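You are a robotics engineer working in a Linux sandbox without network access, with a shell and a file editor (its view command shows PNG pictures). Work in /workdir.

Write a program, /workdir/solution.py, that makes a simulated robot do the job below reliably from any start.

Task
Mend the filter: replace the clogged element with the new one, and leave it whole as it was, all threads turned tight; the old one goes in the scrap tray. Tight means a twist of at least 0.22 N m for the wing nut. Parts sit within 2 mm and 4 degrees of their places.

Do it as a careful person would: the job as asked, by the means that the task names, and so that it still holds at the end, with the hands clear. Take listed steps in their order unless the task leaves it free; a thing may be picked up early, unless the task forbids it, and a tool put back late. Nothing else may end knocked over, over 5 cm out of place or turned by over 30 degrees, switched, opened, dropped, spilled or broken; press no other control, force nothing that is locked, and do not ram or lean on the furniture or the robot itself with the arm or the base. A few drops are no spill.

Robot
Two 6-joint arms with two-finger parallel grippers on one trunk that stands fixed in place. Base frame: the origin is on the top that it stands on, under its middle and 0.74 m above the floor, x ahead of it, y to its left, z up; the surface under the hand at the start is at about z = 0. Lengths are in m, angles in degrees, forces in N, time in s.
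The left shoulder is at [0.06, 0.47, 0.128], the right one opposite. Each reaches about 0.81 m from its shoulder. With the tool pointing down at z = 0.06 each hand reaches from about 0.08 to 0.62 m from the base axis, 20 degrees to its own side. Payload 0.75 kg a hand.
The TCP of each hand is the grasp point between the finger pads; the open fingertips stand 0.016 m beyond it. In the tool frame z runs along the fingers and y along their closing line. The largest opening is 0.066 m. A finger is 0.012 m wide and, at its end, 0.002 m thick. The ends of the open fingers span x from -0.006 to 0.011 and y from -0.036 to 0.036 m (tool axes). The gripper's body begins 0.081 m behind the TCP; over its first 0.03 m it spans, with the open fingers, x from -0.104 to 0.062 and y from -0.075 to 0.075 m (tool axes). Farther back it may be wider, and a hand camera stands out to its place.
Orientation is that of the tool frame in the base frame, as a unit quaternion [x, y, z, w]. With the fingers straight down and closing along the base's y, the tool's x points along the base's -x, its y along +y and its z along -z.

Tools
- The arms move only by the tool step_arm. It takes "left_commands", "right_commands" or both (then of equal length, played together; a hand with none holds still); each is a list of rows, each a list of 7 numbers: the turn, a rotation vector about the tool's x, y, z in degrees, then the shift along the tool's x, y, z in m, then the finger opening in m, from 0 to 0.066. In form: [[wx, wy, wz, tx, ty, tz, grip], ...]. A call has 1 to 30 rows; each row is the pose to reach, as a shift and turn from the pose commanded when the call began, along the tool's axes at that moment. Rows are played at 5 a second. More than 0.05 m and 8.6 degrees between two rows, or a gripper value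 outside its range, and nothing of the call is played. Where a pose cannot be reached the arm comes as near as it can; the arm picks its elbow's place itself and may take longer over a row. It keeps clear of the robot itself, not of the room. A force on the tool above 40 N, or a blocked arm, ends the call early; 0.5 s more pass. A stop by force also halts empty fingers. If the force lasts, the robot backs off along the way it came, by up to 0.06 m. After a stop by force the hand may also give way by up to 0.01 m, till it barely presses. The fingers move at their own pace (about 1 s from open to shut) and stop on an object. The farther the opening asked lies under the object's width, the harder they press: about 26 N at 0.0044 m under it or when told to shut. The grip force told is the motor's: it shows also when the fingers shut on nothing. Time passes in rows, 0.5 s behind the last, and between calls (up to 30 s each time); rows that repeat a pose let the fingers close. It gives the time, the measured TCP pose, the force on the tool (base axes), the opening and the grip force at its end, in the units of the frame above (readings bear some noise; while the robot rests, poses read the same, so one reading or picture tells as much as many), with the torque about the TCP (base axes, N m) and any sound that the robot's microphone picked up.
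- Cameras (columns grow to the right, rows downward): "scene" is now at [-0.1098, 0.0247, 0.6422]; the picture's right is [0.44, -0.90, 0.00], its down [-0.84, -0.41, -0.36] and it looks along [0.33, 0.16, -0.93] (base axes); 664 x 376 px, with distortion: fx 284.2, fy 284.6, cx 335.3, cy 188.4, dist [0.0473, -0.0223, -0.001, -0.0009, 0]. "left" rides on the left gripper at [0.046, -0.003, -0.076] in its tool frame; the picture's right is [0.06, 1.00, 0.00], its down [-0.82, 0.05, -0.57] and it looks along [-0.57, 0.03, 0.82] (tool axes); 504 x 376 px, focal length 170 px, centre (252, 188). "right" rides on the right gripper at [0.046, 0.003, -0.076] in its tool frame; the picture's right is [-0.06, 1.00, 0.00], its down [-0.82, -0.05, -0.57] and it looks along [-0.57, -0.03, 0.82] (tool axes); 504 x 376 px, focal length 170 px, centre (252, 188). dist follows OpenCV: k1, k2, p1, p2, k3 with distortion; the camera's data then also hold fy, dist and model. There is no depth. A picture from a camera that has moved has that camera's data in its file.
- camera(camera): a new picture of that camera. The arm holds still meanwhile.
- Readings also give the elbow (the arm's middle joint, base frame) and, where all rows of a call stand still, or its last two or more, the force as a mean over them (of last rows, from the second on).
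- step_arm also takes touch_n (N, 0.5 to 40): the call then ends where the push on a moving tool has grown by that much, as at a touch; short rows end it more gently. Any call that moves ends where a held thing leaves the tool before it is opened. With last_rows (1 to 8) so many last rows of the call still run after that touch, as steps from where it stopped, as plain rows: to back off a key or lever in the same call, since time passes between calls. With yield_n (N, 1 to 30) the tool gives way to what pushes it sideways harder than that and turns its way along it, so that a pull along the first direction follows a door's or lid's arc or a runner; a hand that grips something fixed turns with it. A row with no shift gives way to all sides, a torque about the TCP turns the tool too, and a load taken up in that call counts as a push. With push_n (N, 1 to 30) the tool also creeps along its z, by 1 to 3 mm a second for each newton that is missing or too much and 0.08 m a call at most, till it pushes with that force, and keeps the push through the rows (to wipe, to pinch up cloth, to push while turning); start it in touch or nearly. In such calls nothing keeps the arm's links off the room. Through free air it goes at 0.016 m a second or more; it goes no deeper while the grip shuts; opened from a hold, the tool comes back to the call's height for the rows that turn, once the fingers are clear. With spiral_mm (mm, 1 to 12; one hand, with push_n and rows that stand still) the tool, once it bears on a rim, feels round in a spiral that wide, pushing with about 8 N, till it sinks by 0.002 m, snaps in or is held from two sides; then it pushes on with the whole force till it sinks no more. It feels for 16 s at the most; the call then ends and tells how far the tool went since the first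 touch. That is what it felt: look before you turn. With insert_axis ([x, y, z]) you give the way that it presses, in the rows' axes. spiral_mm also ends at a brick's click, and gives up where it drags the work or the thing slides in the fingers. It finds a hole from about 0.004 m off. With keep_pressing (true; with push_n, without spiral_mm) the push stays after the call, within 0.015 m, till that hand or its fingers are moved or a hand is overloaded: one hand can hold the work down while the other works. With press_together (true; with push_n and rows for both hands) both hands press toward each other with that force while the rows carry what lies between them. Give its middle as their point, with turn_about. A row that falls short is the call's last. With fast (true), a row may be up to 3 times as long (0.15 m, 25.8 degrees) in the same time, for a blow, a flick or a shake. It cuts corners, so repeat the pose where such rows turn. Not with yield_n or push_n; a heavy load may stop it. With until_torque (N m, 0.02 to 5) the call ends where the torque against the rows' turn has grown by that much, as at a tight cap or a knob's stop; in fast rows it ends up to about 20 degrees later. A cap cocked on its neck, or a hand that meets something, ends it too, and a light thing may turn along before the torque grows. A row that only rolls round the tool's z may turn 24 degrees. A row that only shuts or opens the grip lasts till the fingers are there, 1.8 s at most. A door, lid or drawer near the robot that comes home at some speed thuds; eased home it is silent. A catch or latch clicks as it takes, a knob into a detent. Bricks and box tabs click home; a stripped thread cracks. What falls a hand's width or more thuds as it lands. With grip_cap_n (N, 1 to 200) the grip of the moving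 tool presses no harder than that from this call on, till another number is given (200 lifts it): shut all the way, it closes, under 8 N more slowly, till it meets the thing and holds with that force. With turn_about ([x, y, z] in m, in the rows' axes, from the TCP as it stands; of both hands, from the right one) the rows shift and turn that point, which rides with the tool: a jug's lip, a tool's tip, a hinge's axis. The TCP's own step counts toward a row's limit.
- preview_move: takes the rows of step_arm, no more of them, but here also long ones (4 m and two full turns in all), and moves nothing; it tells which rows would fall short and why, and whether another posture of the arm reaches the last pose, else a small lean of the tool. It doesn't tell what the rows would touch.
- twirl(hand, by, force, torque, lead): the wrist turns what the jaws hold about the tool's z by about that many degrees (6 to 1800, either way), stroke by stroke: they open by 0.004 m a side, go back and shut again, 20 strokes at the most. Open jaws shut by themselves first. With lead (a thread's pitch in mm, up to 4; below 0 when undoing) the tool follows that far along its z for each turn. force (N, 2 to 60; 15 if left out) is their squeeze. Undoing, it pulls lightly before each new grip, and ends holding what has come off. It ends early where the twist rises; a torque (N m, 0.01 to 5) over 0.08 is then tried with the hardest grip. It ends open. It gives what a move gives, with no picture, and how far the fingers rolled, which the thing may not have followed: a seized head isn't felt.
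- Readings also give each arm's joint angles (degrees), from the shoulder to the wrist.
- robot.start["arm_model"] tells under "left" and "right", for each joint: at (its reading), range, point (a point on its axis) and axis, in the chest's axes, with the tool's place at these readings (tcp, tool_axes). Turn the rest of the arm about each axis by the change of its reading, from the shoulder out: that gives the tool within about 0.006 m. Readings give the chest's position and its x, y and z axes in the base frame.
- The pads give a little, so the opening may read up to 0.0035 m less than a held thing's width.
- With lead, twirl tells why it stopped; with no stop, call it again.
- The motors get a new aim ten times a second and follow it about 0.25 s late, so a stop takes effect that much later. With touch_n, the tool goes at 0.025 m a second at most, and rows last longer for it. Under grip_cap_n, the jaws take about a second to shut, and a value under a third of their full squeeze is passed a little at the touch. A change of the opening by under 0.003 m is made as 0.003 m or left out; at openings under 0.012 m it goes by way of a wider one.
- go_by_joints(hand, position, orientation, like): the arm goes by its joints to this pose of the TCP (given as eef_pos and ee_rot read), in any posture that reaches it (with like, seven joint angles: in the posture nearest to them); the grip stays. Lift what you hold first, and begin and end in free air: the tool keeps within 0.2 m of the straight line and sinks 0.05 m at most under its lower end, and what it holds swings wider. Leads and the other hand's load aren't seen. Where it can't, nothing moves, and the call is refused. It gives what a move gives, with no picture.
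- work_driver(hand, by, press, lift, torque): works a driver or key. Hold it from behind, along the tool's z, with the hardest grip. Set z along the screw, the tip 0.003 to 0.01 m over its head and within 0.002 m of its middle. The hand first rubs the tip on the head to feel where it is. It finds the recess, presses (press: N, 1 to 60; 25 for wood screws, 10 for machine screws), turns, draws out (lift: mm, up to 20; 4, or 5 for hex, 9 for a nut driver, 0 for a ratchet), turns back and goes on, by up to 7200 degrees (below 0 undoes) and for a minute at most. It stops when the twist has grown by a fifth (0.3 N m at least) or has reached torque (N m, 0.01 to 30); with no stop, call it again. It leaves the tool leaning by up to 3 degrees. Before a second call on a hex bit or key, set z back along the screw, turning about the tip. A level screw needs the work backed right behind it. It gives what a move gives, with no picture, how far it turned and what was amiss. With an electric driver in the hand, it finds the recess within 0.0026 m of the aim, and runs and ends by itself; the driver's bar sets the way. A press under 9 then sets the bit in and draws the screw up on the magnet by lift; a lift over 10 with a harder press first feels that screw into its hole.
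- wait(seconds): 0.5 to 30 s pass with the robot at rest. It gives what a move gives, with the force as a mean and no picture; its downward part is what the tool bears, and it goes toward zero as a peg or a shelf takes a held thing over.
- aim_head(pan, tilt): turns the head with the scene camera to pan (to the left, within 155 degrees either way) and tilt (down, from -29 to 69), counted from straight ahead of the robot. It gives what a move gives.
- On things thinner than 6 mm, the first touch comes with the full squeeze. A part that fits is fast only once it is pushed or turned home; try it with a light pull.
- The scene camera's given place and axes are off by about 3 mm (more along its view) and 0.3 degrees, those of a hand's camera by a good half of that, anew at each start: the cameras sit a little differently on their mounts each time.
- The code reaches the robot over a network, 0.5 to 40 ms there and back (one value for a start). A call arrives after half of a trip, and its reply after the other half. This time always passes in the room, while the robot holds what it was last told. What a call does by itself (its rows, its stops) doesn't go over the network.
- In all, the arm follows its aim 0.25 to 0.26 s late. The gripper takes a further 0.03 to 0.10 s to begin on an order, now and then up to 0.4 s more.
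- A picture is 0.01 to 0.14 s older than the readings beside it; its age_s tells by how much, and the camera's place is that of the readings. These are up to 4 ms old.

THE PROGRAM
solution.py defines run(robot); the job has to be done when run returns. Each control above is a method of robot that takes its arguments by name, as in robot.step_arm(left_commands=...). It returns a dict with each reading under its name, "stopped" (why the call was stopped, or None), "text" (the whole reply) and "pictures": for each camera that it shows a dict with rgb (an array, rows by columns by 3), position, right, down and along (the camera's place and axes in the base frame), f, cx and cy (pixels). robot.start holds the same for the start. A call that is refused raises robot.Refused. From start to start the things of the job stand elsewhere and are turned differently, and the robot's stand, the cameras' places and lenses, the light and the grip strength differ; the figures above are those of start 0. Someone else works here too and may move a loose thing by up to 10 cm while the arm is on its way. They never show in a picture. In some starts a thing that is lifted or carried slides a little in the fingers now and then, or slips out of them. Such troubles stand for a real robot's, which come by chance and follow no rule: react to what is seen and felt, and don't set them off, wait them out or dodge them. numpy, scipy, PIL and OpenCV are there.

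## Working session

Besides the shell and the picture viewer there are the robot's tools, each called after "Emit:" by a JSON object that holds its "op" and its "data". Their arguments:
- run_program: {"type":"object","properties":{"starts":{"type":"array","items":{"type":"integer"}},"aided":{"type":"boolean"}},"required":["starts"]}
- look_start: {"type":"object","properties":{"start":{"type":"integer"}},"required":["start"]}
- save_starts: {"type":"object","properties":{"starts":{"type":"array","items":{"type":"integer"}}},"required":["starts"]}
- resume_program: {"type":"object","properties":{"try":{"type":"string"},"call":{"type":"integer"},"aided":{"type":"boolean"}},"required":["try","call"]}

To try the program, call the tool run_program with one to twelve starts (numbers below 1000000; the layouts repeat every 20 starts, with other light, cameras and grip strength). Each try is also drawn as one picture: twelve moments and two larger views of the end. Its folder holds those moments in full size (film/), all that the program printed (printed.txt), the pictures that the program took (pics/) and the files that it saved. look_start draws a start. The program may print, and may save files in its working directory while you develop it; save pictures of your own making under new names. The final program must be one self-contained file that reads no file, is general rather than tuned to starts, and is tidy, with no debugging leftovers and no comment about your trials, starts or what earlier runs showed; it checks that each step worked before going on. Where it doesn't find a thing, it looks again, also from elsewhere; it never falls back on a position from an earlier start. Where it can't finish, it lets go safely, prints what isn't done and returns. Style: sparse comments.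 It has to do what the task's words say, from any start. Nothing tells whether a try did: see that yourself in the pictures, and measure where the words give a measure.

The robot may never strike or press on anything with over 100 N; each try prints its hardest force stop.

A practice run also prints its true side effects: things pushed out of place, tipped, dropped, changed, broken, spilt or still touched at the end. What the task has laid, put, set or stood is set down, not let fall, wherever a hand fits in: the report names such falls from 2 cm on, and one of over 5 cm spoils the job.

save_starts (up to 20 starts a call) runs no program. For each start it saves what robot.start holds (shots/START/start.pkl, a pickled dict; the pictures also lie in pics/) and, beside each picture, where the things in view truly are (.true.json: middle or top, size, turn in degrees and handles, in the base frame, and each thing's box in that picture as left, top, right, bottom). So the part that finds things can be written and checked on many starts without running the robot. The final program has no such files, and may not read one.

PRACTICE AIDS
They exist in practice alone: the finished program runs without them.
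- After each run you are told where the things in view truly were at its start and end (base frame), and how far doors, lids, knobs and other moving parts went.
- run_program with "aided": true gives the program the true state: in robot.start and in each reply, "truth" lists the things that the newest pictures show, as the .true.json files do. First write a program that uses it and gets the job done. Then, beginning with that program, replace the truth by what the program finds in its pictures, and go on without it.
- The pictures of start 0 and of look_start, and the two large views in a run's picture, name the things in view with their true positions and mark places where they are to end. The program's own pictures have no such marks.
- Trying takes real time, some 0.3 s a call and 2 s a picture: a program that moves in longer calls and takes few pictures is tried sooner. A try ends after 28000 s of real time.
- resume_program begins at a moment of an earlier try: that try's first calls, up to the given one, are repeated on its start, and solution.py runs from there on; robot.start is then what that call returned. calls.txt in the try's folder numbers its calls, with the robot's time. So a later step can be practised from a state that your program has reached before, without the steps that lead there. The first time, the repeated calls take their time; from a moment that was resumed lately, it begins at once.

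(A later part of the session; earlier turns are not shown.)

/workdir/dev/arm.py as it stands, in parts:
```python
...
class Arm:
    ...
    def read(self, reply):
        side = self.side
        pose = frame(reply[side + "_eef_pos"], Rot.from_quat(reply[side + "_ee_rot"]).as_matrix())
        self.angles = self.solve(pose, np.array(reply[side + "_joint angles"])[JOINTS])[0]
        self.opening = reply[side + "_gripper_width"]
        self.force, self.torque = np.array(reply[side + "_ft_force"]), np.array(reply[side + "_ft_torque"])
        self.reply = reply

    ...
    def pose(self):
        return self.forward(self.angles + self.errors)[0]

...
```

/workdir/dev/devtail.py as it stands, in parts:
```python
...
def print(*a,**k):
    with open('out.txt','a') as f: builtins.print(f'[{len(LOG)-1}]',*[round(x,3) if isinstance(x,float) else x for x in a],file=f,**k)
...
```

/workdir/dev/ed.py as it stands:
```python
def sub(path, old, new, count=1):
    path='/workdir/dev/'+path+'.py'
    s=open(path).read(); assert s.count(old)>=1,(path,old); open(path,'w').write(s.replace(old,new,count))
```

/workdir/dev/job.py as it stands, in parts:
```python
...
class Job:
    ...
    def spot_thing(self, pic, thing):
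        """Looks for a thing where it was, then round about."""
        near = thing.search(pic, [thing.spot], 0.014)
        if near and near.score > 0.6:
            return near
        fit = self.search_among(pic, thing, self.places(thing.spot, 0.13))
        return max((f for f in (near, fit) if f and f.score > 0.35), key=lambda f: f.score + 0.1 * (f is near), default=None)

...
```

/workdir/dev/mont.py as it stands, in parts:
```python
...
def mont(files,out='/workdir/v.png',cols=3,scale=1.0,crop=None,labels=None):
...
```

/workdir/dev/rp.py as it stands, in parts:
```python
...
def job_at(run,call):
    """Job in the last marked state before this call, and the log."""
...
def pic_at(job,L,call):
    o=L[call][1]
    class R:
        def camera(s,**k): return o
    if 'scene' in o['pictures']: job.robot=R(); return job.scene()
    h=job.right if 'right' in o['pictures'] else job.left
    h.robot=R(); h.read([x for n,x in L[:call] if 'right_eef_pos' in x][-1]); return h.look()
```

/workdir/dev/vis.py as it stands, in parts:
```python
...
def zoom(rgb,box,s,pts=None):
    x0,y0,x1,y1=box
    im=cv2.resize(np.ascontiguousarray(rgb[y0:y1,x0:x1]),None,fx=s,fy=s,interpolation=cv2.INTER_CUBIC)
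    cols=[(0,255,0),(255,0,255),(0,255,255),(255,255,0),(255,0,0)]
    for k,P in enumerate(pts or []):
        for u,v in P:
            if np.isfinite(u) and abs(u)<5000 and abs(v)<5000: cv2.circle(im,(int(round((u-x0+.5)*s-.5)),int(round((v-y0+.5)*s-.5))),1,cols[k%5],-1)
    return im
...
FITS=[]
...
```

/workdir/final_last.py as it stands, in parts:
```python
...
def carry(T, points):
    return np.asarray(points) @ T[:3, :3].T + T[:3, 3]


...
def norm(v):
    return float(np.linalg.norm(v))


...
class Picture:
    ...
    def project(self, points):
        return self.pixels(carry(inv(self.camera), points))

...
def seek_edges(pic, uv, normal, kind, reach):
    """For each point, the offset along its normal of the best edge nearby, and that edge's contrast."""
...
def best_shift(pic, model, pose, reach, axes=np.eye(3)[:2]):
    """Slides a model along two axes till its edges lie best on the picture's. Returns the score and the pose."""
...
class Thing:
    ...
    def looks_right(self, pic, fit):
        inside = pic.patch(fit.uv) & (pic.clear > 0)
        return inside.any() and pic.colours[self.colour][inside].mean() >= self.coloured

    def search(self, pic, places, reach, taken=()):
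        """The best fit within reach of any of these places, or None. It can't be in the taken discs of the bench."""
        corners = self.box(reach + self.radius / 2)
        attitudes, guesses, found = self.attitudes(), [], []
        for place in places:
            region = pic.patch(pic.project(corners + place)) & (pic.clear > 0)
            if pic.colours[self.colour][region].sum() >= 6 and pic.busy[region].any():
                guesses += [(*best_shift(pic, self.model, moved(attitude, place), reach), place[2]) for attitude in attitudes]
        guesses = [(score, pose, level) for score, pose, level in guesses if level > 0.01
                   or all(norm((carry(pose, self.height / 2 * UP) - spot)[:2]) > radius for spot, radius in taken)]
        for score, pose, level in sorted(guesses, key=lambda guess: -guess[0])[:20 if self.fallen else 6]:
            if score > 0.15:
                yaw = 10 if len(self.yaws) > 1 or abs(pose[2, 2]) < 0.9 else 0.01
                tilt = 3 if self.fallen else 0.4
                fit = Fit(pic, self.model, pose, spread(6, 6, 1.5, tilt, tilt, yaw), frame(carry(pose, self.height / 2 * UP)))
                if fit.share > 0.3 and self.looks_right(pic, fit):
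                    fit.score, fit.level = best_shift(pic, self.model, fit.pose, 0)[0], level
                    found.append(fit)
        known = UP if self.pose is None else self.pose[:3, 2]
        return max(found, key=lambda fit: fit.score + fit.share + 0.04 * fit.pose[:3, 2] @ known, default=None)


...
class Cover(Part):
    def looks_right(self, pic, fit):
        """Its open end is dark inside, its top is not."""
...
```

```bash
cd /workdir && grep -H "seen new" runs/0{3,4}*/out.txt | awk '{if ($7<0.5) print $0}' | cut -c1-200; grep -H "seen cover" runs/0{3,4}*/out.txt | awk '{if ($5<0.5) print $0}' | cut -c1-200; grep -H "load cover" runs/04*/out.txt | awk '{if ($4<0.5) print $0}' | cut -c1-200;  grep -H "on rod wing" runs/04*/out.txt | awk '{if ($7<0.6) print $0}' | cut -c1-200 | head -20; grep -H "isn't where" runs/0{3,4}*/out.txt
```

```text
runs/030_start309/out.txt:[166]   seen cover 0.49 0.35 [ 79.7  -74.74   0.  ] [ 248.83 -200.32    0.94   -0.12    0.07   -0.  ]
runs/046_start800/out.txt:[211]   seen cover 0.55 0.34 [ 1.24 -0.26  0.  ] [169.18 -47.23   0.81  -1.56  -0.35  -0.  ]
runs/040_start602/out.txt:[101]   load cover 0.38 [ 1.56 -1.1   1.32  0.89  0.15 -0.  ] 0.46 [-1.85  0.05  6.63 -0.12 -2.72 -0.  ]
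runs/040_start602/out.txt:[189]   load cover 0.45 [ 0.01  0.08 -0.33 -0.2   0.46  0.  ] 0.73 [ 0.4   0.01  3.92 -0.33  0.    0.  ]
runs/040_start608/out.txt:[192]   load cover 0.44 [-0.78 -0.06  0.27  0.14  0.43 -0.  ] 0.75 [-0.88 -0.07  4.41  0.05  0.34 -0.  ]
runs/045_start14/out.txt:[190]   load cover 0.42 [ 0.16 -0.03 -0.05  0.06  0.41 -0.  ] 0.7 [ 0.13 -0.14  4.22 -0.02  0.64 -0.  ]
runs/046_start806/out.txt:[101]   load cover 0.36 [-0.07 -0.12  0.06  0.42  0.33  0.  ] 0.76 [ 0.07 -0.09  5.47  0.27 -0.32  0.  ]
runs/046_start823/out.txt:[216]   load cover 0.43 [ 0.68 -0.03  0.09 -0.06  0.87  0.  ] 0.84 [0.92 0.03 5.11 0.04 0.3  0.  ]
runs/040_start613/out.txt:[18]   on rod wing nut 0.41 0.45 [  3.57  -2.02 111.01   0.08   0.03  89.27]
runs/040_start613/out.txt:[35]   on rod wing nut 0.34 0.35 [  3.34  -0.56 114.28   0.11   0.1   90.86]
runs/040_start613/out.txt:[47]   on rod wing nut 0.41 0.35 [  3.89  -0.7  113.77   0.12   0.08  89.86]
runs/040_start613/out.txt:[58]   on rod wing nut 0.39 0.36 [  3.57  -0.58 113.76   0.12   0.09  91.8 ]
runs/040_start613/out.txt:[75]   on rod wing nut 0.39 0.46 [  3.29  -0.67 113.73   0.09   0.06  91.23]
runs/040_start613/out.txt:[84]   on rod wing nut 0.32 0.34 [  3.72  -2.05 115.31   0.13   0.07  86.01]
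runs/040_start613/out.txt:[101]   on rod wing nut 0.41 0.44 [  3.32  -1.12 114.33  -0.04  -0.07  86.88]
runs/040_start613/out.txt:[114]   on rod wing nut 0.41 0.47 [  3.56  -1.38 114.28   0.11   0.06  87.5 ]
runs/040_start613/out.txt:[123]   on rod wing nut 0.29 0.21 [  1.62  -0.1  117.79   0.07   0.05  91.53]
runs/040_start613/out.txt:[135]   on rod wing nut 0.39 0.4 [  3.04  -1.68 115.01   0.09   0.06  86.8 ]
runs/040_start613/out.txt:[146]   on rod wing nut 0.36 0.52 [  3.46  -1.92 114.32  -0.12  -0.15  85.81]
runs/040_start613/out.txt:[155]   on rod wing nut 0.27 0.22 [  0.25  -0.57 117.33   0.08   0.04  95.59]
runs/040_start613/out.txt:[166]   on rod wing nut 0.32 0.45 [  3.86  -1.95 114.88   0.18   0.11  86.61]
runs/040_start613/out.txt:[175]   on rod wing nut 0.28 0.24 [  1.53  -0.25 118.52   0.04   0.05  92.47]
runs/040_start613/out.txt:[186]   on rod wing nut 0.29 0.45 [  3.65  -2.36 115.41   0.11   0.05  84.57]
runs/040_start613/out.txt:[195]   on rod wing nut 0.32 0.34 [  3.71  -2.37 119.14   0.15   0.08  82.4 ]
runs/040_start613/out.txt:[206]   on rod wing nut 0.3 0.39 [  4.19  -1.09 117.81   0.13   0.08  84.83]
runs/040_start613/out.txt:[217]   on rod wing nut 0.3 0.25 [  1.89   0.31 117.56   0.01   0.03  91.23]
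runs/040_start613/out.txt:[228]   on rod wing nut 0.3 0.33 [  3.7   -0.79 118.04   0.13   0.11  86.79]
runs/040_start613/out.txt:[239]   on rod wing nut 0.39 0.36 [  2.96  -1.08 118.46   0.15   0.12  85.48]
runs/030_start304/out.txt:[187] Trouble: the cover isn't where it was.
runs/033_start413/out.txt:[228] Trouble: the wing nut isn't where it was.
runs/046_start800/out.txt:[199] Trouble: the cover isn't where it was.
```

```bash
cd /workdir && grep -H "seen new" runs/0{3,4}*/out.txt | awk '{if ($6<0.5) print $0}' | cut -c1-200; ./py - <<'EOF'
from rp import *
job,L=job_at('046_start800',199)
for c in (197,199,204,206,208,211):
    try:
        pic=pic_at(job,L,c)
    except Exception as e:
        print(c,L[c][0],e); continue
    FITS.clear()
    f=job.cover.search(pic,[job.cover.spot],0.014)
    print(c,L[c][0],f and (f.score,f.share),[(round(g.share,2),round(best_shift(pic,job.cover.model,g.pose,0)[0],2),(g.pose[:3,3]*1000).round(1)) for g in FITS])
    g=FITS[0]
    off,con=seek_edges(pic,g.uv,g.normal,g.curve[:,9].astype(int),1)
    print(np.round(con,2)); print(np.round(off,1))
EOF
```

```text
runs/030_start309/out.txt:[150]   seen new element 0.65 0.45 [-0.14 -0.37  0.  ] [231.26  68.96  -1.12   0.07   0.13   0.  ]
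runs/030_start312/out.txt:[141]   seen new element 0.6 0.42 [ 0.14 -3.26  0.  ] [ 105.07 -302.31   -0.17   -0.17    0.01    0.  ]
runs/030_start312/out.txt:[143]   seen new element 0.62 0.48 [0.37 0.02 0.  ] [ 105.4  -302.31   -0.15   -0.2     0.09   -0.  ]
runs/030_start315/out.txt:[150]   seen new element 0.59 0.47 [3.2  0.92 0.  ] [340.41  -8.94   0.06   0.13   0.03   0.  ]
runs/033_start311/out.txt:[136]   seen new element 0.64 0.46 [-1.37 -1.9   0.  ] [357.09  26.04  -0.57   0.09  -0.1   -0.  ]
runs/033_start311/out.txt:[138]   seen new element 0.68 0.49 [ 0.58 -0.1   0.  ] [357.59  25.99  -1.65   0.17   0.06   0.  ]
runs/033_start311/out.txt:[152]   seen new element 0.54 0.44 [0.15 2.17 0.  ] [ 322.42 -333.02   -0.22    0.01    0.03    0.  ]
runs/033_start403/out.txt:[150]   seen new element 0.71 0.39 [ 3.34 -2.46  0.  ] [409.75  38.33  -0.91   0.1   -0.13  -0.  ]
runs/033_start403/out.txt:[153]   seen new element 0.65 0.43 [-0.88 -0.96  0.  ] [408.76  37.47  -1.19   0.3    0.09   0.  ]
runs/033_start426/out.txt:[151]   seen new element 0.72 0.44 [46.1  20.07  0.  ] [364.57  -2.38  -0.89   0.14  -0.06   0.  ]
runs/033_start431/out.txt:[146]   seen new element 0.69 0.44 [-0.52 -0.87  0.  ] [357.99  24.5   -0.83   0.12  -0.07   0.  ]
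runs/040_start602/out.txt:[138]   seen new element 0.64 0.48 [-2.51  1.24  0.  ] [  96.32 -182.72   -0.78    0.05    0.14   -0.  ]
runs/040_start608/out.txt:[142]   seen new element 0.63 0.46 [24.64 87.14  0.  ] [129.21 -42.86  -1.02   0.01  -0.08   0.  ]
runs/040_start614/out.txt:[146]   seen new element 0.53 0.43 [69.22 44.43  0.  ] [244.85  19.41  -0.15   0.    -0.03  -0.  ]
runs/045_start703/out.txt:[140]   seen new element 0.55 0.37 [ 0.11 -2.02  0.  ] [401.5   43.48  -0.54   0.16   0.03   0.  ]
runs/045_start703/out.txt:[143]   seen new element 0.59 0.37 [-1.3  -0.66  0.  ] [400.21  42.8   -2.15   0.13  -0.01  -0.  ]
runs/045_start709/out.txt:[145]   seen new element 0.66 0.45 [-0.51 -0.54  0.  ] [222.4   72.07  -1.93  -0.03  -0.14  -0.  ]
runs/045_start711/out.txt:[135]   seen new element 0.7 0.47 [-0.31 -0.54  0.  ] [360.05  24.82  -1.36   0.09  -0.25   0.  ]
runs/045_start711/out.txt:[137]   seen new element 0.71 0.44 [-0.33 -0.25  0.  ] [359.6   24.56  -1.74   0.07  -0.01  -0.  ]
runs/046_start800/out.txt:[161]   seen new element 0.51 0.32 [0.52 0.93 0.  ] [ 308.78 -306.4    -0.13    0.06    0.02    0.  ]
runs/046_start800/out.txt:[163]   seen new element 0.59 0.45 [0.67 2.07 0.  ] [ 309.36 -304.3    -0.99    0.12    0.2     0.  ]
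runs/046_start823/out.txt:[153]   seen new element 0.67 0.45 [-0.69 -2.68  0.  ] [408.04  38.42  -0.62   0.1    0.02  -0.  ]
runs/046_start823/out.txt:[155]   seen new element 0.7 0.49 [ 0.08 -0.14  0.  ] [408.1   38.25  -1.71   0.04   0.05   0.  ]
197 camera (0.4419281051790876, 0.3043953478336334) [(0.3, 0.44, array([165.8, -46.7,   0. ]))]
[0.04 0.04 0.05 0.05 0.05 0.03 0.01 0.   0.   0.04 0.   0.   0.05 0.04 0.06 0.08 0.08 0.08 0.06 0.05 0.06 0.06 0.08 0.08 0.08 0.07 0.04 0.03 0.01 0.02 0.02 0.02 0.02 0.03 0.03
 0.04 0.03 0.04 0.06 0.14 0.11 0.07 0.04 0.04 0.03 0.01 0.03 0.04 0.03 0.03 0.04 0.04 0.04 0.05 0.04 0.03 0.08 0.08 0.07 0.04 0.05 0.03 0.16 0.18 0.18 0.17 0.15 0.04 0.05 0.06
 0.06 0.06 0.13 0.16 0.16 0.09 0.1  0.09 0.57 0.41 0.44 0.46 0.43 0.46 0.45 0.37 0.4  0.44 0.41 0.43 0.53 0.53]
[ 0.7  0.6  0.  -0.2 -0.2  0.3  1.  -2.8 -2.8  2.1 -2.8 -2.8 -2.6  1.5  0.6  0.4  0.3 -0.   0.1  0.8  0.8  0.9  1.2  1.3 -2.1 -1.7  0.2 -0.4  0.2  1.3 -0.9 -0.3  0.  -0.2  0.2
  0.7  0.6  0.  -0.8 -0.3 -0.2 -0.   0.2  0.4  0.   0.7  1.  -0.7 -0.2  0.1  0.1  0.5  0.3  0.1  0.3  0.  -1.  -0.9 -0.7 -0.6 -0.4  2.6 -2.1 -1.5 -1.3 -0.7 -0.2  0.9  1.   1.
  1.   1.  -1.7 -0.4  0.4  0.7 -1.2 -0.8 -0.6 -0.2  0.1  0.1 -0.1 -0.5 -0.6 -0.7 -1.2 -1.4 -1.2 -1.2 -1.1 -0.7]
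199 camera None [(0.22, 0.42, array([169.3, -44.8,   0.1]))]
[0.03 0.05 0.04 0.05 0.05 0.05 0.04 0.02 0.04 0.04 0.04 0.05 0.09 0.13 0.14 0.12 0.12 0.05 0.05 0.05 0.07 0.07 0.08 0.06 0.04 0.04 0.03 0.04 0.04 0.03 0.04 0.03 0.03 0.02 0.02
 0.02 0.02 0.03 0.04 0.03 0.01 0.02 0.01 0.03 0.04 0.02 0.03 0.05 0.05 0.03 0.09 0.07 0.07 0.05 0.03 0.02 0.15 0.14 0.12 0.11 0.11 0.09 0.09 0.09 0.08 0.06 0.07 0.04 0.02 0.04
 0.36 0.   0.   0.   0.27 0.25 0.28 0.35 0.52 0.64 0.72 0.72 0.47 0.44]
[ 1.8  1.7  0.7  1.5  2.1  2.  -2.1  1.6  1.4 -2.3  2.   1.8  2.   2.   2.   1.8 -0.3  1.3  1.   0.6  0.2  0.  -0.4 -0.1 -1.2 -0.4  0.4 -0.6 -0.7 -0.8 -0.8 -0.5 -0.3 -0.3 -0.1
 -1.1  1.1 -2.4 -0.4 -0.5  1.5  0.5  0.6  0.7  1.   0.9  0.9  1.1  1.2 -1.   0.3 -0.3 -0.6 -1.2  0.4 -1.2  0.3 -0.1 -0.2 -0.   0.1  0.1  0.1 -1.1 -0.9  0.3  0.3  0.2 -1.3  1.4
 -2.7 -2.8 -2.8 -2.8 -2.6 -2.  -1.7 -1.  -0.3  0.   0.  -0.3 -0.9 -2.3]
204 camera None [(0.18, 0.31, array([167.2, -48.2,  -0.1]))]
[0.03 0.04 0.05 0.05 0.05 0.06 0.05 0.07 0.06 0.05 0.06 0.05 0.06 0.08 0.06 0.06 0.   0.   0.   0.05 0.06 0.08 0.07 0.01 0.01 0.02 0.01 0.02 0.01 0.02 0.02 0.02 0.04 0.02 0.01
 0.03 0.03 0.04 0.03 0.02 0.02 0.02 0.01 0.02 0.04 0.03 0.07 0.1  0.14 0.15 0.12 0.04 0.02 0.02 0.02 0.01 0.   0.05 0.05 0.04 0.04 0.05 0.06 0.07 0.08 0.09 0.06 0.04 0.03 0.05
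 0.04 0.01 0.04 0.02 0.03 0.02 0.13 0.1  0.52 0.42 0.37 0.4  0.4  0.37 0.38 0.43 0.44 0.42 0.4  0.37 0.37 0.44]
[ 1.3  0.5 -1.1 -0.9  0.3  1.4  1.3  1.2  1.7 -0.4 -0.2 -0.7  0.   0.3  0.8  0.9 -2.8 -2.8 -2.8 -1.2 -1.1 -0.3  0.2  0.2 -0.3 -0.5 -1.1 -2.2 -2.1  1.9  1.   0.9  1.   1.6 -1.2
  2.4 -2.2  1.7  0.2  0.3  0.6  1.9 -0.3  0.4  0.  -0.3  0.3  0.2  0.  -0.  -0.5 -0.6 -1.4 -0.6 -0.7  0.  -2.8  1.6  1.9  0.8  1.4 -0.3  0.5  1.   1.6 -1.2 -0.8 -2.2  1.6 -2.
 -2.5  0.  -2.6  1.   0.6  1.1 -1.5 -0.7 -0.8 -0.3  0.1  0.  -0.4 -1.3 -1.9 -2.4 -2.5 -2.3 -2.  -1.7 -1.2 -1. ]
206 camera (0.5945840706902282, 0.4498663544654846) [(0.45, 0.59, array([167.5, -44.7,   0.1]))]
[0.1  0.09 0.07 0.06 0.06 0.05 0.04 0.02 0.02 0.03 0.04 0.04 0.05 0.04 0.05 0.07 0.06 0.   0.05 0.09 0.08 0.07 0.09 0.09 0.05 0.05 0.05 0.05 0.08 0.07 0.08 0.07 0.06 0.04 0.05
 0.06 0.06 0.07 0.08 0.09 0.1  0.11 0.13 0.15 0.17 0.17 0.19 0.19 0.17 0.16 0.16 0.14 0.13 0.11 0.1  0.1  0.06 0.07 0.07 0.07 0.08 0.08 0.06 0.05 0.05 0.03 0.07 0.07 0.05 0.05
 0.06 0.06 0.08 0.11 0.12 0.08 0.18 0.15 0.13 0.11 0.33 0.44 0.45 0.41 0.38 0.42 0.4  0.4  0.37 0.38 0.38 0.41 0.43 0.34]
[ 0.2 -0.1 -0.  -0.6 -0.8 -0.8  0.9  0.7 -0.9 -1.5 -1.  -0.3  0.   0.9  0.9  0.6 -2.  -2.8  1.3  1.9  1.6  0.8  0.8  0.1 -0.3  0.3  0.3  0.2  0.7  0.6  0.6  0.4  0.1 -0.  -0.2
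 -0.8 -0.3 -0.1 -0.3 -0.2 -0.   0.  -0.1  0.2  0.1  0.1  0.  -0.1  0.4  0.2  0.   0.1  0.1  0.  -0.2 -0.2 -1.2 -1.5 -1.1 -1.1 -1.4 -0.9 -0.1  0.3  0.8  1.3 -1.6 -1.1  0.8  1.5
  1.5  1.3  1.3  0.8  0.7  1.4 -1.6 -0.9 -0.3 -0.1 -1.7 -2.3 -2.5 -2.4 -1.8 -1.9 -1.6 -1.3 -1.  -0.6 -0.1  0.4  0.2 -0.3]
208 camera (0.4831459438949945, 0.343500018119812) [(0.34, 0.48, array([169.6, -47.6,   0.5]))]
[0.05 0.06 0.07 0.08 0.07 0.06 0.05 0.04 0.04 0.   0.02 0.   0.03 0.03 0.   0.05 0.03 0.07 0.08 0.06 0.06 0.03 0.06 0.2  0.21 0.15 0.11 0.09 0.05 0.03 0.01 0.02 0.03 0.03 0.04
 0.05 0.04 0.04 0.04 0.03 0.07 0.07 0.06 0.02 0.03 0.03 0.04 0.05 0.08 0.07 0.08 0.08 0.09 0.1  0.16 0.19 0.06 0.06 0.04 0.05 0.03 0.03 0.   0.14 0.17 0.15 0.12 0.1  0.06 0.05
 0.04 0.04 0.04 0.03 0.19 0.22 0.19 0.17 0.15 0.11 0.   0.   0.23 0.28 0.3  0.35 0.42 0.43 0.27 0.17 0.34 0.44 0.   0.  ]
[-0.3 -0.2  0.   0.6  0.8  0.9  0.2 -0.1  0.6 -2.8  1.4 -2.8 -1.6 -1.1 -2.8  2.7  2.  -2.2 -2.1 -0.9 -1.6  0.9 -0.5  0.  -0.   0.3  0.2  0.4  0.6 -0.4  0.1 -0.   0.1 -0.7 -1.1
  0.  -0.3 -0.1 -1.1  1.2  0.2 -0.9 -1.  -0.7 -1.1 -1.1 -0.4 -0.4 -0.7  0.2  0.3 -0.1  0.1 -0.3  0.1 -0.  -0.4 -0.2  0.3  0.6  1.1  0.8 -2.8 -1.3 -0.4  0.2  0.2  0.4  0.1  0.3
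  0.4  0.3  0.2  2.1 -1.8 -1.  -0.3  0.5  0.7  1.1 -2.8 -2.8 -1.1 -1.  -0.4  0.1  0.2  0.2 -0.1 -1.5 -2.7 -2.7 -2.8 -2.8]
211 camera None [(0.25, 0.55, array([168.5, -46.4,   0.2]))]
[0.06 0.06 0.07 0.06 0.06 0.04 0.05 0.02 0.04 0.02 0.06 0.05 0.06 0.09 0.14 0.15 0.02 0.01 0.06 0.05 0.06 0.07 0.08 0.08 0.07 0.05 0.04 0.04 0.03 0.03 0.02 0.03 0.02 0.03 0.02
 0.03 0.03 0.05 0.06 0.06 0.07 0.04 0.07 0.05 0.07 0.1  0.1  0.06 0.03 0.09 0.1  0.11 0.07 0.06 0.04 0.02 0.2  0.22 0.21 0.13 0.11 0.1  0.11 0.08 0.05 0.06 0.04 0.03 0.52 0.35
 0.28 0.28 0.27 0.   0.44 0.51 0.54 0.66 0.69 0.65 0.84 0.73]
[-0.2  0.4 -0.   0.9  0.8  0.5  1.1  0.5  0.1  0.3 -0.3  0.8  0.9  1.2  1.2  0.8 -0.8 -0.9  1.6  1.3  1.4  1.6  1.2  0.9  1.   1.3  1.6  0.8  0.2  1.1 -0.5 -0.1 -0.  -1.6 -0.8
 -0.3 -0.4  0.   0.2  0.4  0.1  0.5  0.  -0.3 -0.3 -0.3  0.1 -0.   0.1 -0.  -0.3 -0.1 -0.2  0.3 -0.4 -1.7 -0.3  0.3  0.6  0.4  0.2  0.5 -2.6 -2.5 -1.7 -1.9 -2.2 -2.  -1.7 -1.9
 -2.1 -2.4 -2.2 -2.8 -2.4 -2.3 -2.2 -1.9 -1.6 -1.2 -1.3 -1.4]
```

```bash
cd /workdir && for f in core models arm job; do cp dev/$f.py dev/${f}_v6.py; done; cat > dev/t15.py <<'EOF'
from rp import *
import re, os
rng=np.random.default_rng(int(sys.argv[1]))
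runs=sorted(glob.glob('/workdir/runs/04[056]_*'))[int(sys.argv[1])::2]
out=[]
for d in runs:
    run=os.path.basename(d)
    if '613' in run: continue
    txt=open(d+'/out.txt').read()
    for name,attr in (('cover','cover'),('new element','new'),('collar','collar'),('wing nut','nut')):
        for m in list(re.finditer(r'^\[(\d+)\]\s+seen '+name+r' (\S+) (\S+) \[[^]]*\] \[([^]]*)\]',txt,re.M))[:2]:
            c=int(m.group(1)); true=np.array(m.group(4).split(),float)
            if abs(true[3])>5 or abs(true[4])>5: continue
            job,L=job_at(run,c-1); pic=pic_at(job,L,c); th=getattr(job,attr); th.fallen=False
            for k in range(6 if attr in('cover','new') else 2):
                a=rng.uniform(0,2*np.pi); r=rng.uniform(0.025,0.1)
                spot=np.r_[true[:2]/1000+r*np.array([np.cos(a),np.sin(a)]),0]
                if norm(spot-job.filter.spot)<0.09: continue
                if any(norm(spot-p.spot)<0.05 for p in job.loose if p is not th): continue
                FITS.clear(); th.search(pic,[spot],0.014)
                for g in list(FITS):
                    if g.share>0:
                        miss=norm(g.pose[:2,3]*1000-true[:2])
                        out.append((run,c,attr,r,miss,g.share,best_shift(pic,th.model,g.pose,0)[0],bool(th.looks_right(pic,g))))
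pickle.dump(out,open(f'/workdir/dev/ghost{sys.argv[1]}.pkl','wb'))
EOF
(./py dev/t15.py 0 & ./py dev/t15.py 1; wait); ./py - <<'EOF'
import pickle, numpy as np
o=pickle.load(open('/workdir/dev/ghost0.pkl','rb'))+pickle.load(open('/workdir/dev/ghost1.pkl','rb'))
for a in ('cover','new','collar','nut'):
    g=[x for x in o if x[2]==a and x[4]>5 and x[7]]
    print(a,len([x for x in o if x[2]==a]),len(g))
    for x in sorted(g,key=lambda x:-x[6])[:10]: print('  ',x[0],x[1],*np.round(x[3:7],2))
EOF
```

```text
cover 134 120
   046_start800 213 0.05 56.08 0.29 0.38
   046_start800 213 0.05 56.07 0.31 0.38
   046_start800 213 0.04 55.9 0.25 0.36
   045_start700 209 0.04 36.72 0.27 0.34
   045_start707 199 0.03 8.22 0.2 0.32
   046_start800 211 0.03 5.07 0.18 0.3
   045_start715 186 0.07 52.78 0.14 0.3
   040_start636 196 0.03 12.44 0.23 0.3
   045_start716 193 0.05 54.43 0.17 0.28
   045_start700 207 0.03 12.17 0.18 0.26
new 33 21
   040_start630 155 0.03 6.4 0.24 0.43
   046_start801 140 0.04 27.48 0.14 0.22
   040_start608 140 0.03 14.85 0.12 0.22
   040_start614 146 0.05 32.58 0.13 0.2
   045_start14 143 0.04 27.52 0.2 0.2
   046_start808 141 0.03 8.6 0.15 0.19
   040_start606 157 0.03 8.13 0.15 0.19
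   046_start805 147 0.03 27.36 0.15 0.18
   040_start630 157 0.03 15.65 0.19 0.18
   046_start802 155 0.03 26.27 0.15 0.17
collar 0 0
nut 113 44
   045_start707 220 0.03 16.11 0.35 0.35
   045_start707 220 0.03 16.29 0.36 0.35
   045_start707 220 0.03 16.28 0.36 0.34
   045_start707 220 0.03 13.42 0.29 0.34
   045_start715 206 0.03 14.74 0.22 0.31
   045_start715 206 0.03 15.72 0.22 0.3
   046_start810 206 0.03 13.7 0.29 0.29
   045_start709 223 0.03 17.43 0.34 0.29
   040_start601 202 0.03 15.22 0.28 0.29
   040_start602 204 0.03 17.39 0.31 0.28
```

```bash
cd /workdir && ./py - <<'EOF'
from ed import sub
sub('models','''    def search(self, pic, places, reach, taken=()):
        """The best fit within reach of any of these places, or None. It can't be in the taken discs of the bench."""''','''    def search(self, pic, places, reach, taken=(), least=0.3):
        """The best fit within reach of any of these places, or None. It can't be in the taken discs of the bench."""''')
sub('models','if fit.share > 0.3 and self.looks_right(pic, fit):','if fit.share > least and self.looks_right(pic, fit):')
sub('job','''        """Looks for a thing where it was, then round about."""
        near = thing.search(pic, [thing.spot], 0.014)''','''        """Looks for a thing where it was, where faint edges will do, then round about."""
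        near = thing.search(pic, [thing.spot], 0.014, least=0.15)''')
EOF
./py - <<'EOF'
from rp import *
for run,c,attr in (('046_start800',199,'cover'),('046_start800',211,'cover'),('046_start800',213,'cover'),('046_start800',161,'new'),('045_start700',209,'cover'),('030_start304',187,'cover'),('030_start309',166,'cover'),('033_start413',228,'nut')):
    try:
        job,L=job_at(run,c-1); pic=pic_at(job,L,c); th=getattr(job,attr)
    except Exception as e:
        print(run,c,'n/a',repr(e)); continue
    t=time.time(); f=job.spot_thing(pic,th)
    print(run,c,th.spot*1000,f and (round(f.score,2),round(f.share,2),f.pose[:3,3]*1000),round(time.time()-t,1))
EOF
```

```text
046_start800 199 [168.27 -47.36   0.  ] (0.42, 0.22, array([169.27, -44.76,   0.13])) 0.4
046_start800 211 [167.7  -45.91   0.  ] (0.55, 0.34, array([169.18, -47.23,   0.81])) 10.1
046_start800 213 [167.7  -45.91   0.  ] (0.73, 0.65, array([167.55,  17.51,   1.24])) 17.3
046_start800 161 [ 308.27 -307.36    0.  ] (0.51, 0.32, array([ 308.78, -306.4 ,   -0.13])) 0.2
045_start700 209 [ 271.94 -210.75    0.  ] (0.77, 0.71, array([ 273.37, -211.53,    0.91])) 0.1
030_start304 187 [ 326.88 -181.25    0.  ] None 0.3
030_start309 166 [ 249.69 -201.16    0.  ] (0.5, 0.35, array([ 248.84, -200.31,    0.93])) 0.4
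033_start413 228 [ 271.52 -205.      0.  ] None 0.7
```

```bash
cd /workdir && awk '/^\[(18[3-9]|19[0-9])\]/' runs/030_start304/out.txt | cut -c1-200; echo; awk '/^\[(22[4-9]|23[0-9])\]/' runs/033_start413/out.txt | cut -c1-200; ./py - <<'EOF'
from rp import *
ims=[]
for run,c,attr in (('030_start304',187,'cover'),('033_start413',228,'nut')):
    job,L=job_at(run,c-1); pic=pic_at(job,L,c); th=getattr(job,attr)
    ims.append(zoom(pic.data['rgb'],(0,0,504,376),1.5,[pic.project(carry(th.pose,th.hull))]))
mont(ims,cols=2)
EOF
```

```text
[183]   on rod collar 0.85 0.69 [-0.45 -0.34 89.62  0.05 -0.03 -0.  ]
[184] == 15 294.9 577.653
[185] survey scrap tray (0.8119752600739917, array([ 5.48, -0.89,  0.2 ]))
[185] survey wing nut (0.6604394119666652, array([-0.  ,  3.58,  0.2 ]))
[185] survey cover (0.5192080252758943, array([-0.87,  0.15,  0.27]))
[185] survey clogged element (0.853670709034706, array([-6.79,  1.1 , -0.22]))
[187] Trouble: the cover isn't where it was.
[187] == 16t 299.1 585.513
[192]   on rod cover 0.65 0.5 [-0.79 -1.87 29.15 -0.09 -0.24  0.  ]
[194]   on rod cover 0.4 0.46 [-1.21 -0.13 29.14 -0.01  0.14 -0.  ]
[196]   search cover [(0.6250199200455693, 0.6223536133766174, np.float64(0.0), array([ 208.88, -268.47,    0.36,    0.48,   -0.6 ,   -0.  ])), None]
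[198]   search cover [(0.6435920214812851, 0.6073676943778992, np.float64(0.0), array([ 209.38, -269.32,    0.46,   -0.88,   -0.58,    0.  ])), None]
[198] == 17 329.4 667.488
[199] survey scrap tray (0.8116909637056599, array([ 5.32, -0.75,  0.31]))
[199] survey wing nut (0.6642869542495117, array([-0.14,  2.92,  0.15]))
[199] survey clogged element (0.8568321402260428, array([-6.78,  1.28, -0.22]))
[199] survey cover None

[225] == 17 379.5 510.494
[226] survey scrap tray (0.7371802808985094, array([ 0.03,  0.08, -0.18]))
[226] survey wing nut None
[226] survey clogged element (0.8589915149259982, array([ 3.18,  0.54, -0.1 ]))
[228] Trouble: the wing nut isn't where it was.
[228] == 18t 381.6 515.443
[233]   search wing nut [(0.6402935536905747, 0.8706109523773193, np.float64(0.0), array([ 208.54, -151.66,   20.78,   49.18,  -85.93,   52.68])), None]
[235]   search wing nut [None, None]
[235] == 19 397.1 538.549
[236] survey scrap tray (0.735185508278912, array([ 0.06,  0.15, -0.25]))
[236] survey clogged element (0.8599306960562135, array([ 3.14,  0.51, -0.04]))
[236] survey wing nut None
[238]   seen wing nut 0.77 0.95 [0.81 8.63 0.  ] [ 205.42 -152.02    0.05   -1.25   -1.66   85.08]
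```

View /workdir/v.png

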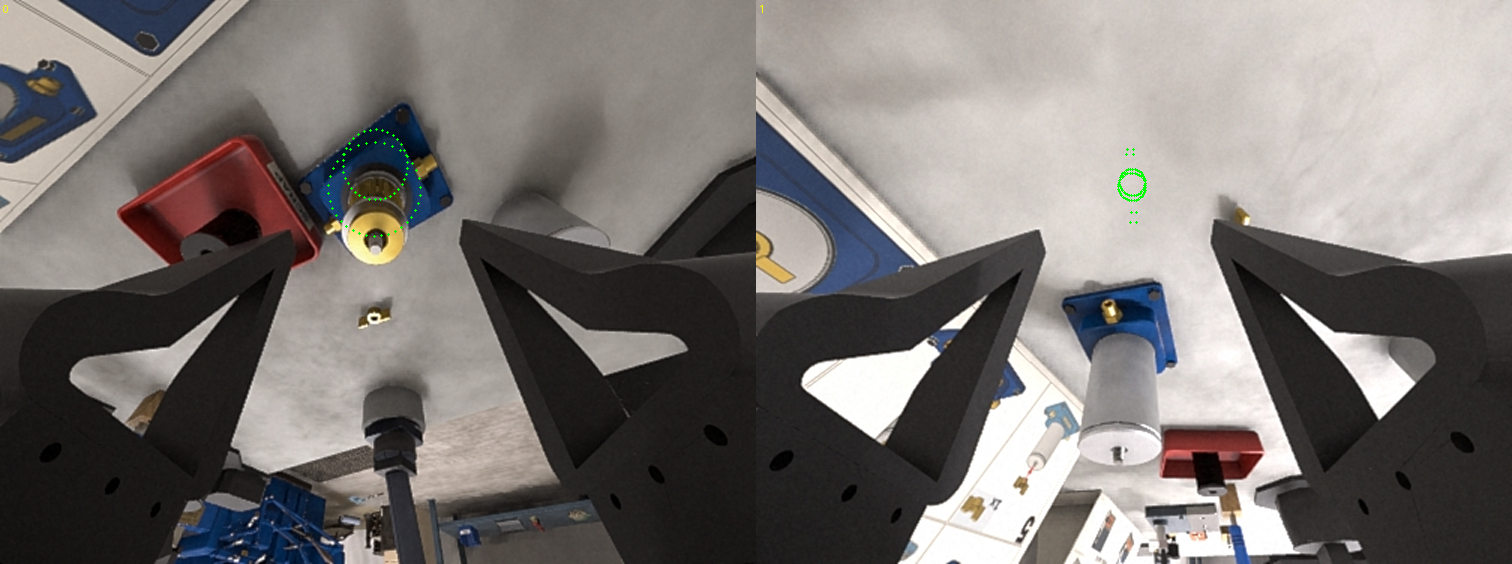

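```bash
cd /workdir && ./mkfinal && wc -l solution.py && grep -nE "DEV|open\(|pickle|truth|import |print\(|\bK\b|mark\(" solution.py; grep -n "#" solution.py; python3 -m pyflakes solution.py 2>&1 | head; tail -25 solution.py
```

```text
1612 solution.py
2:import copy
3:import functools
4:import itertools
6:import cv2
7:import numpy as np
8:from scipy.optimize import least_squares
9:from scipy.spatial.transform import Rotation as Rot
106:            K = np.array([[self.f[0], 0, self.centre[0]], [0, self.f[1], self.centre[1]], [0, 0, 1]])
107:            rgb = cv2.undistort(rgb, K, np.array(data["dist"], float))
1600:                print("The filter is mended and the clogged element is in the scrap tray.")
1604:            print(f"Trouble: {trouble}.")
1611:        print(f"Trouble: {trouble}.")
1612:    print(f"Not done: {'; '.join(job.undone())}.")
20:# Poses are 4 x 4 matrices; small motions are [x, y, z in m, rotation vector in degrees].
92:# Pictures
168:# Edge models: each row is a point, its outward direction, the direction along the edge and the kind inside it.
551:# Arms
557:# How far each joint's command must lead it to move it backward and forward, and how much that can vary.
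684:                # The robot has shifted the command by itself; this makes it known again, where the arm rests without pressing.
834:# The job
869:    # Finding things
913:            # The filter hides the middle of what stands behind it.
1067:    # Choosing grips and places
1202:    # Taking and putting
1412:    # The nut
1487:            # The hub slips in the fingers till the wings bear on them; from there on the twist rises.
1500:    # The whole
python3.13: No module named pyflakes
        tasks += ["the wing nut isn't tight"] * (not self.tight) + ["the clogged element isn't in the scrap tray"] * (not self.scrapped)
        return tasks or ["the hands may not be clear"]


def run(robot):
    job = Job(robot)
    troubles = in_a_row = 0
    for _ in range(150):
        try:
            if in_a_row:
                job.back_off()
            if not job.step():
                print("The filter is mended and the clogged element is in the scrap tray.")
                return
            in_a_row = 0
        except (Trouble, robot.Refused) as trouble:
            print(f"Trouble: {trouble}.")
            troubles, in_a_row = troubles + 1, in_a_row + 1
            if troubles > 24 or in_a_row > 6:
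                break
    try:
        job.give_up()
    except (Trouble, robot.Refused) as trouble:
        print(f"Trouble: {trouble}.")
    print(f"Not done: {'; '.join(job.undone())}.")
```

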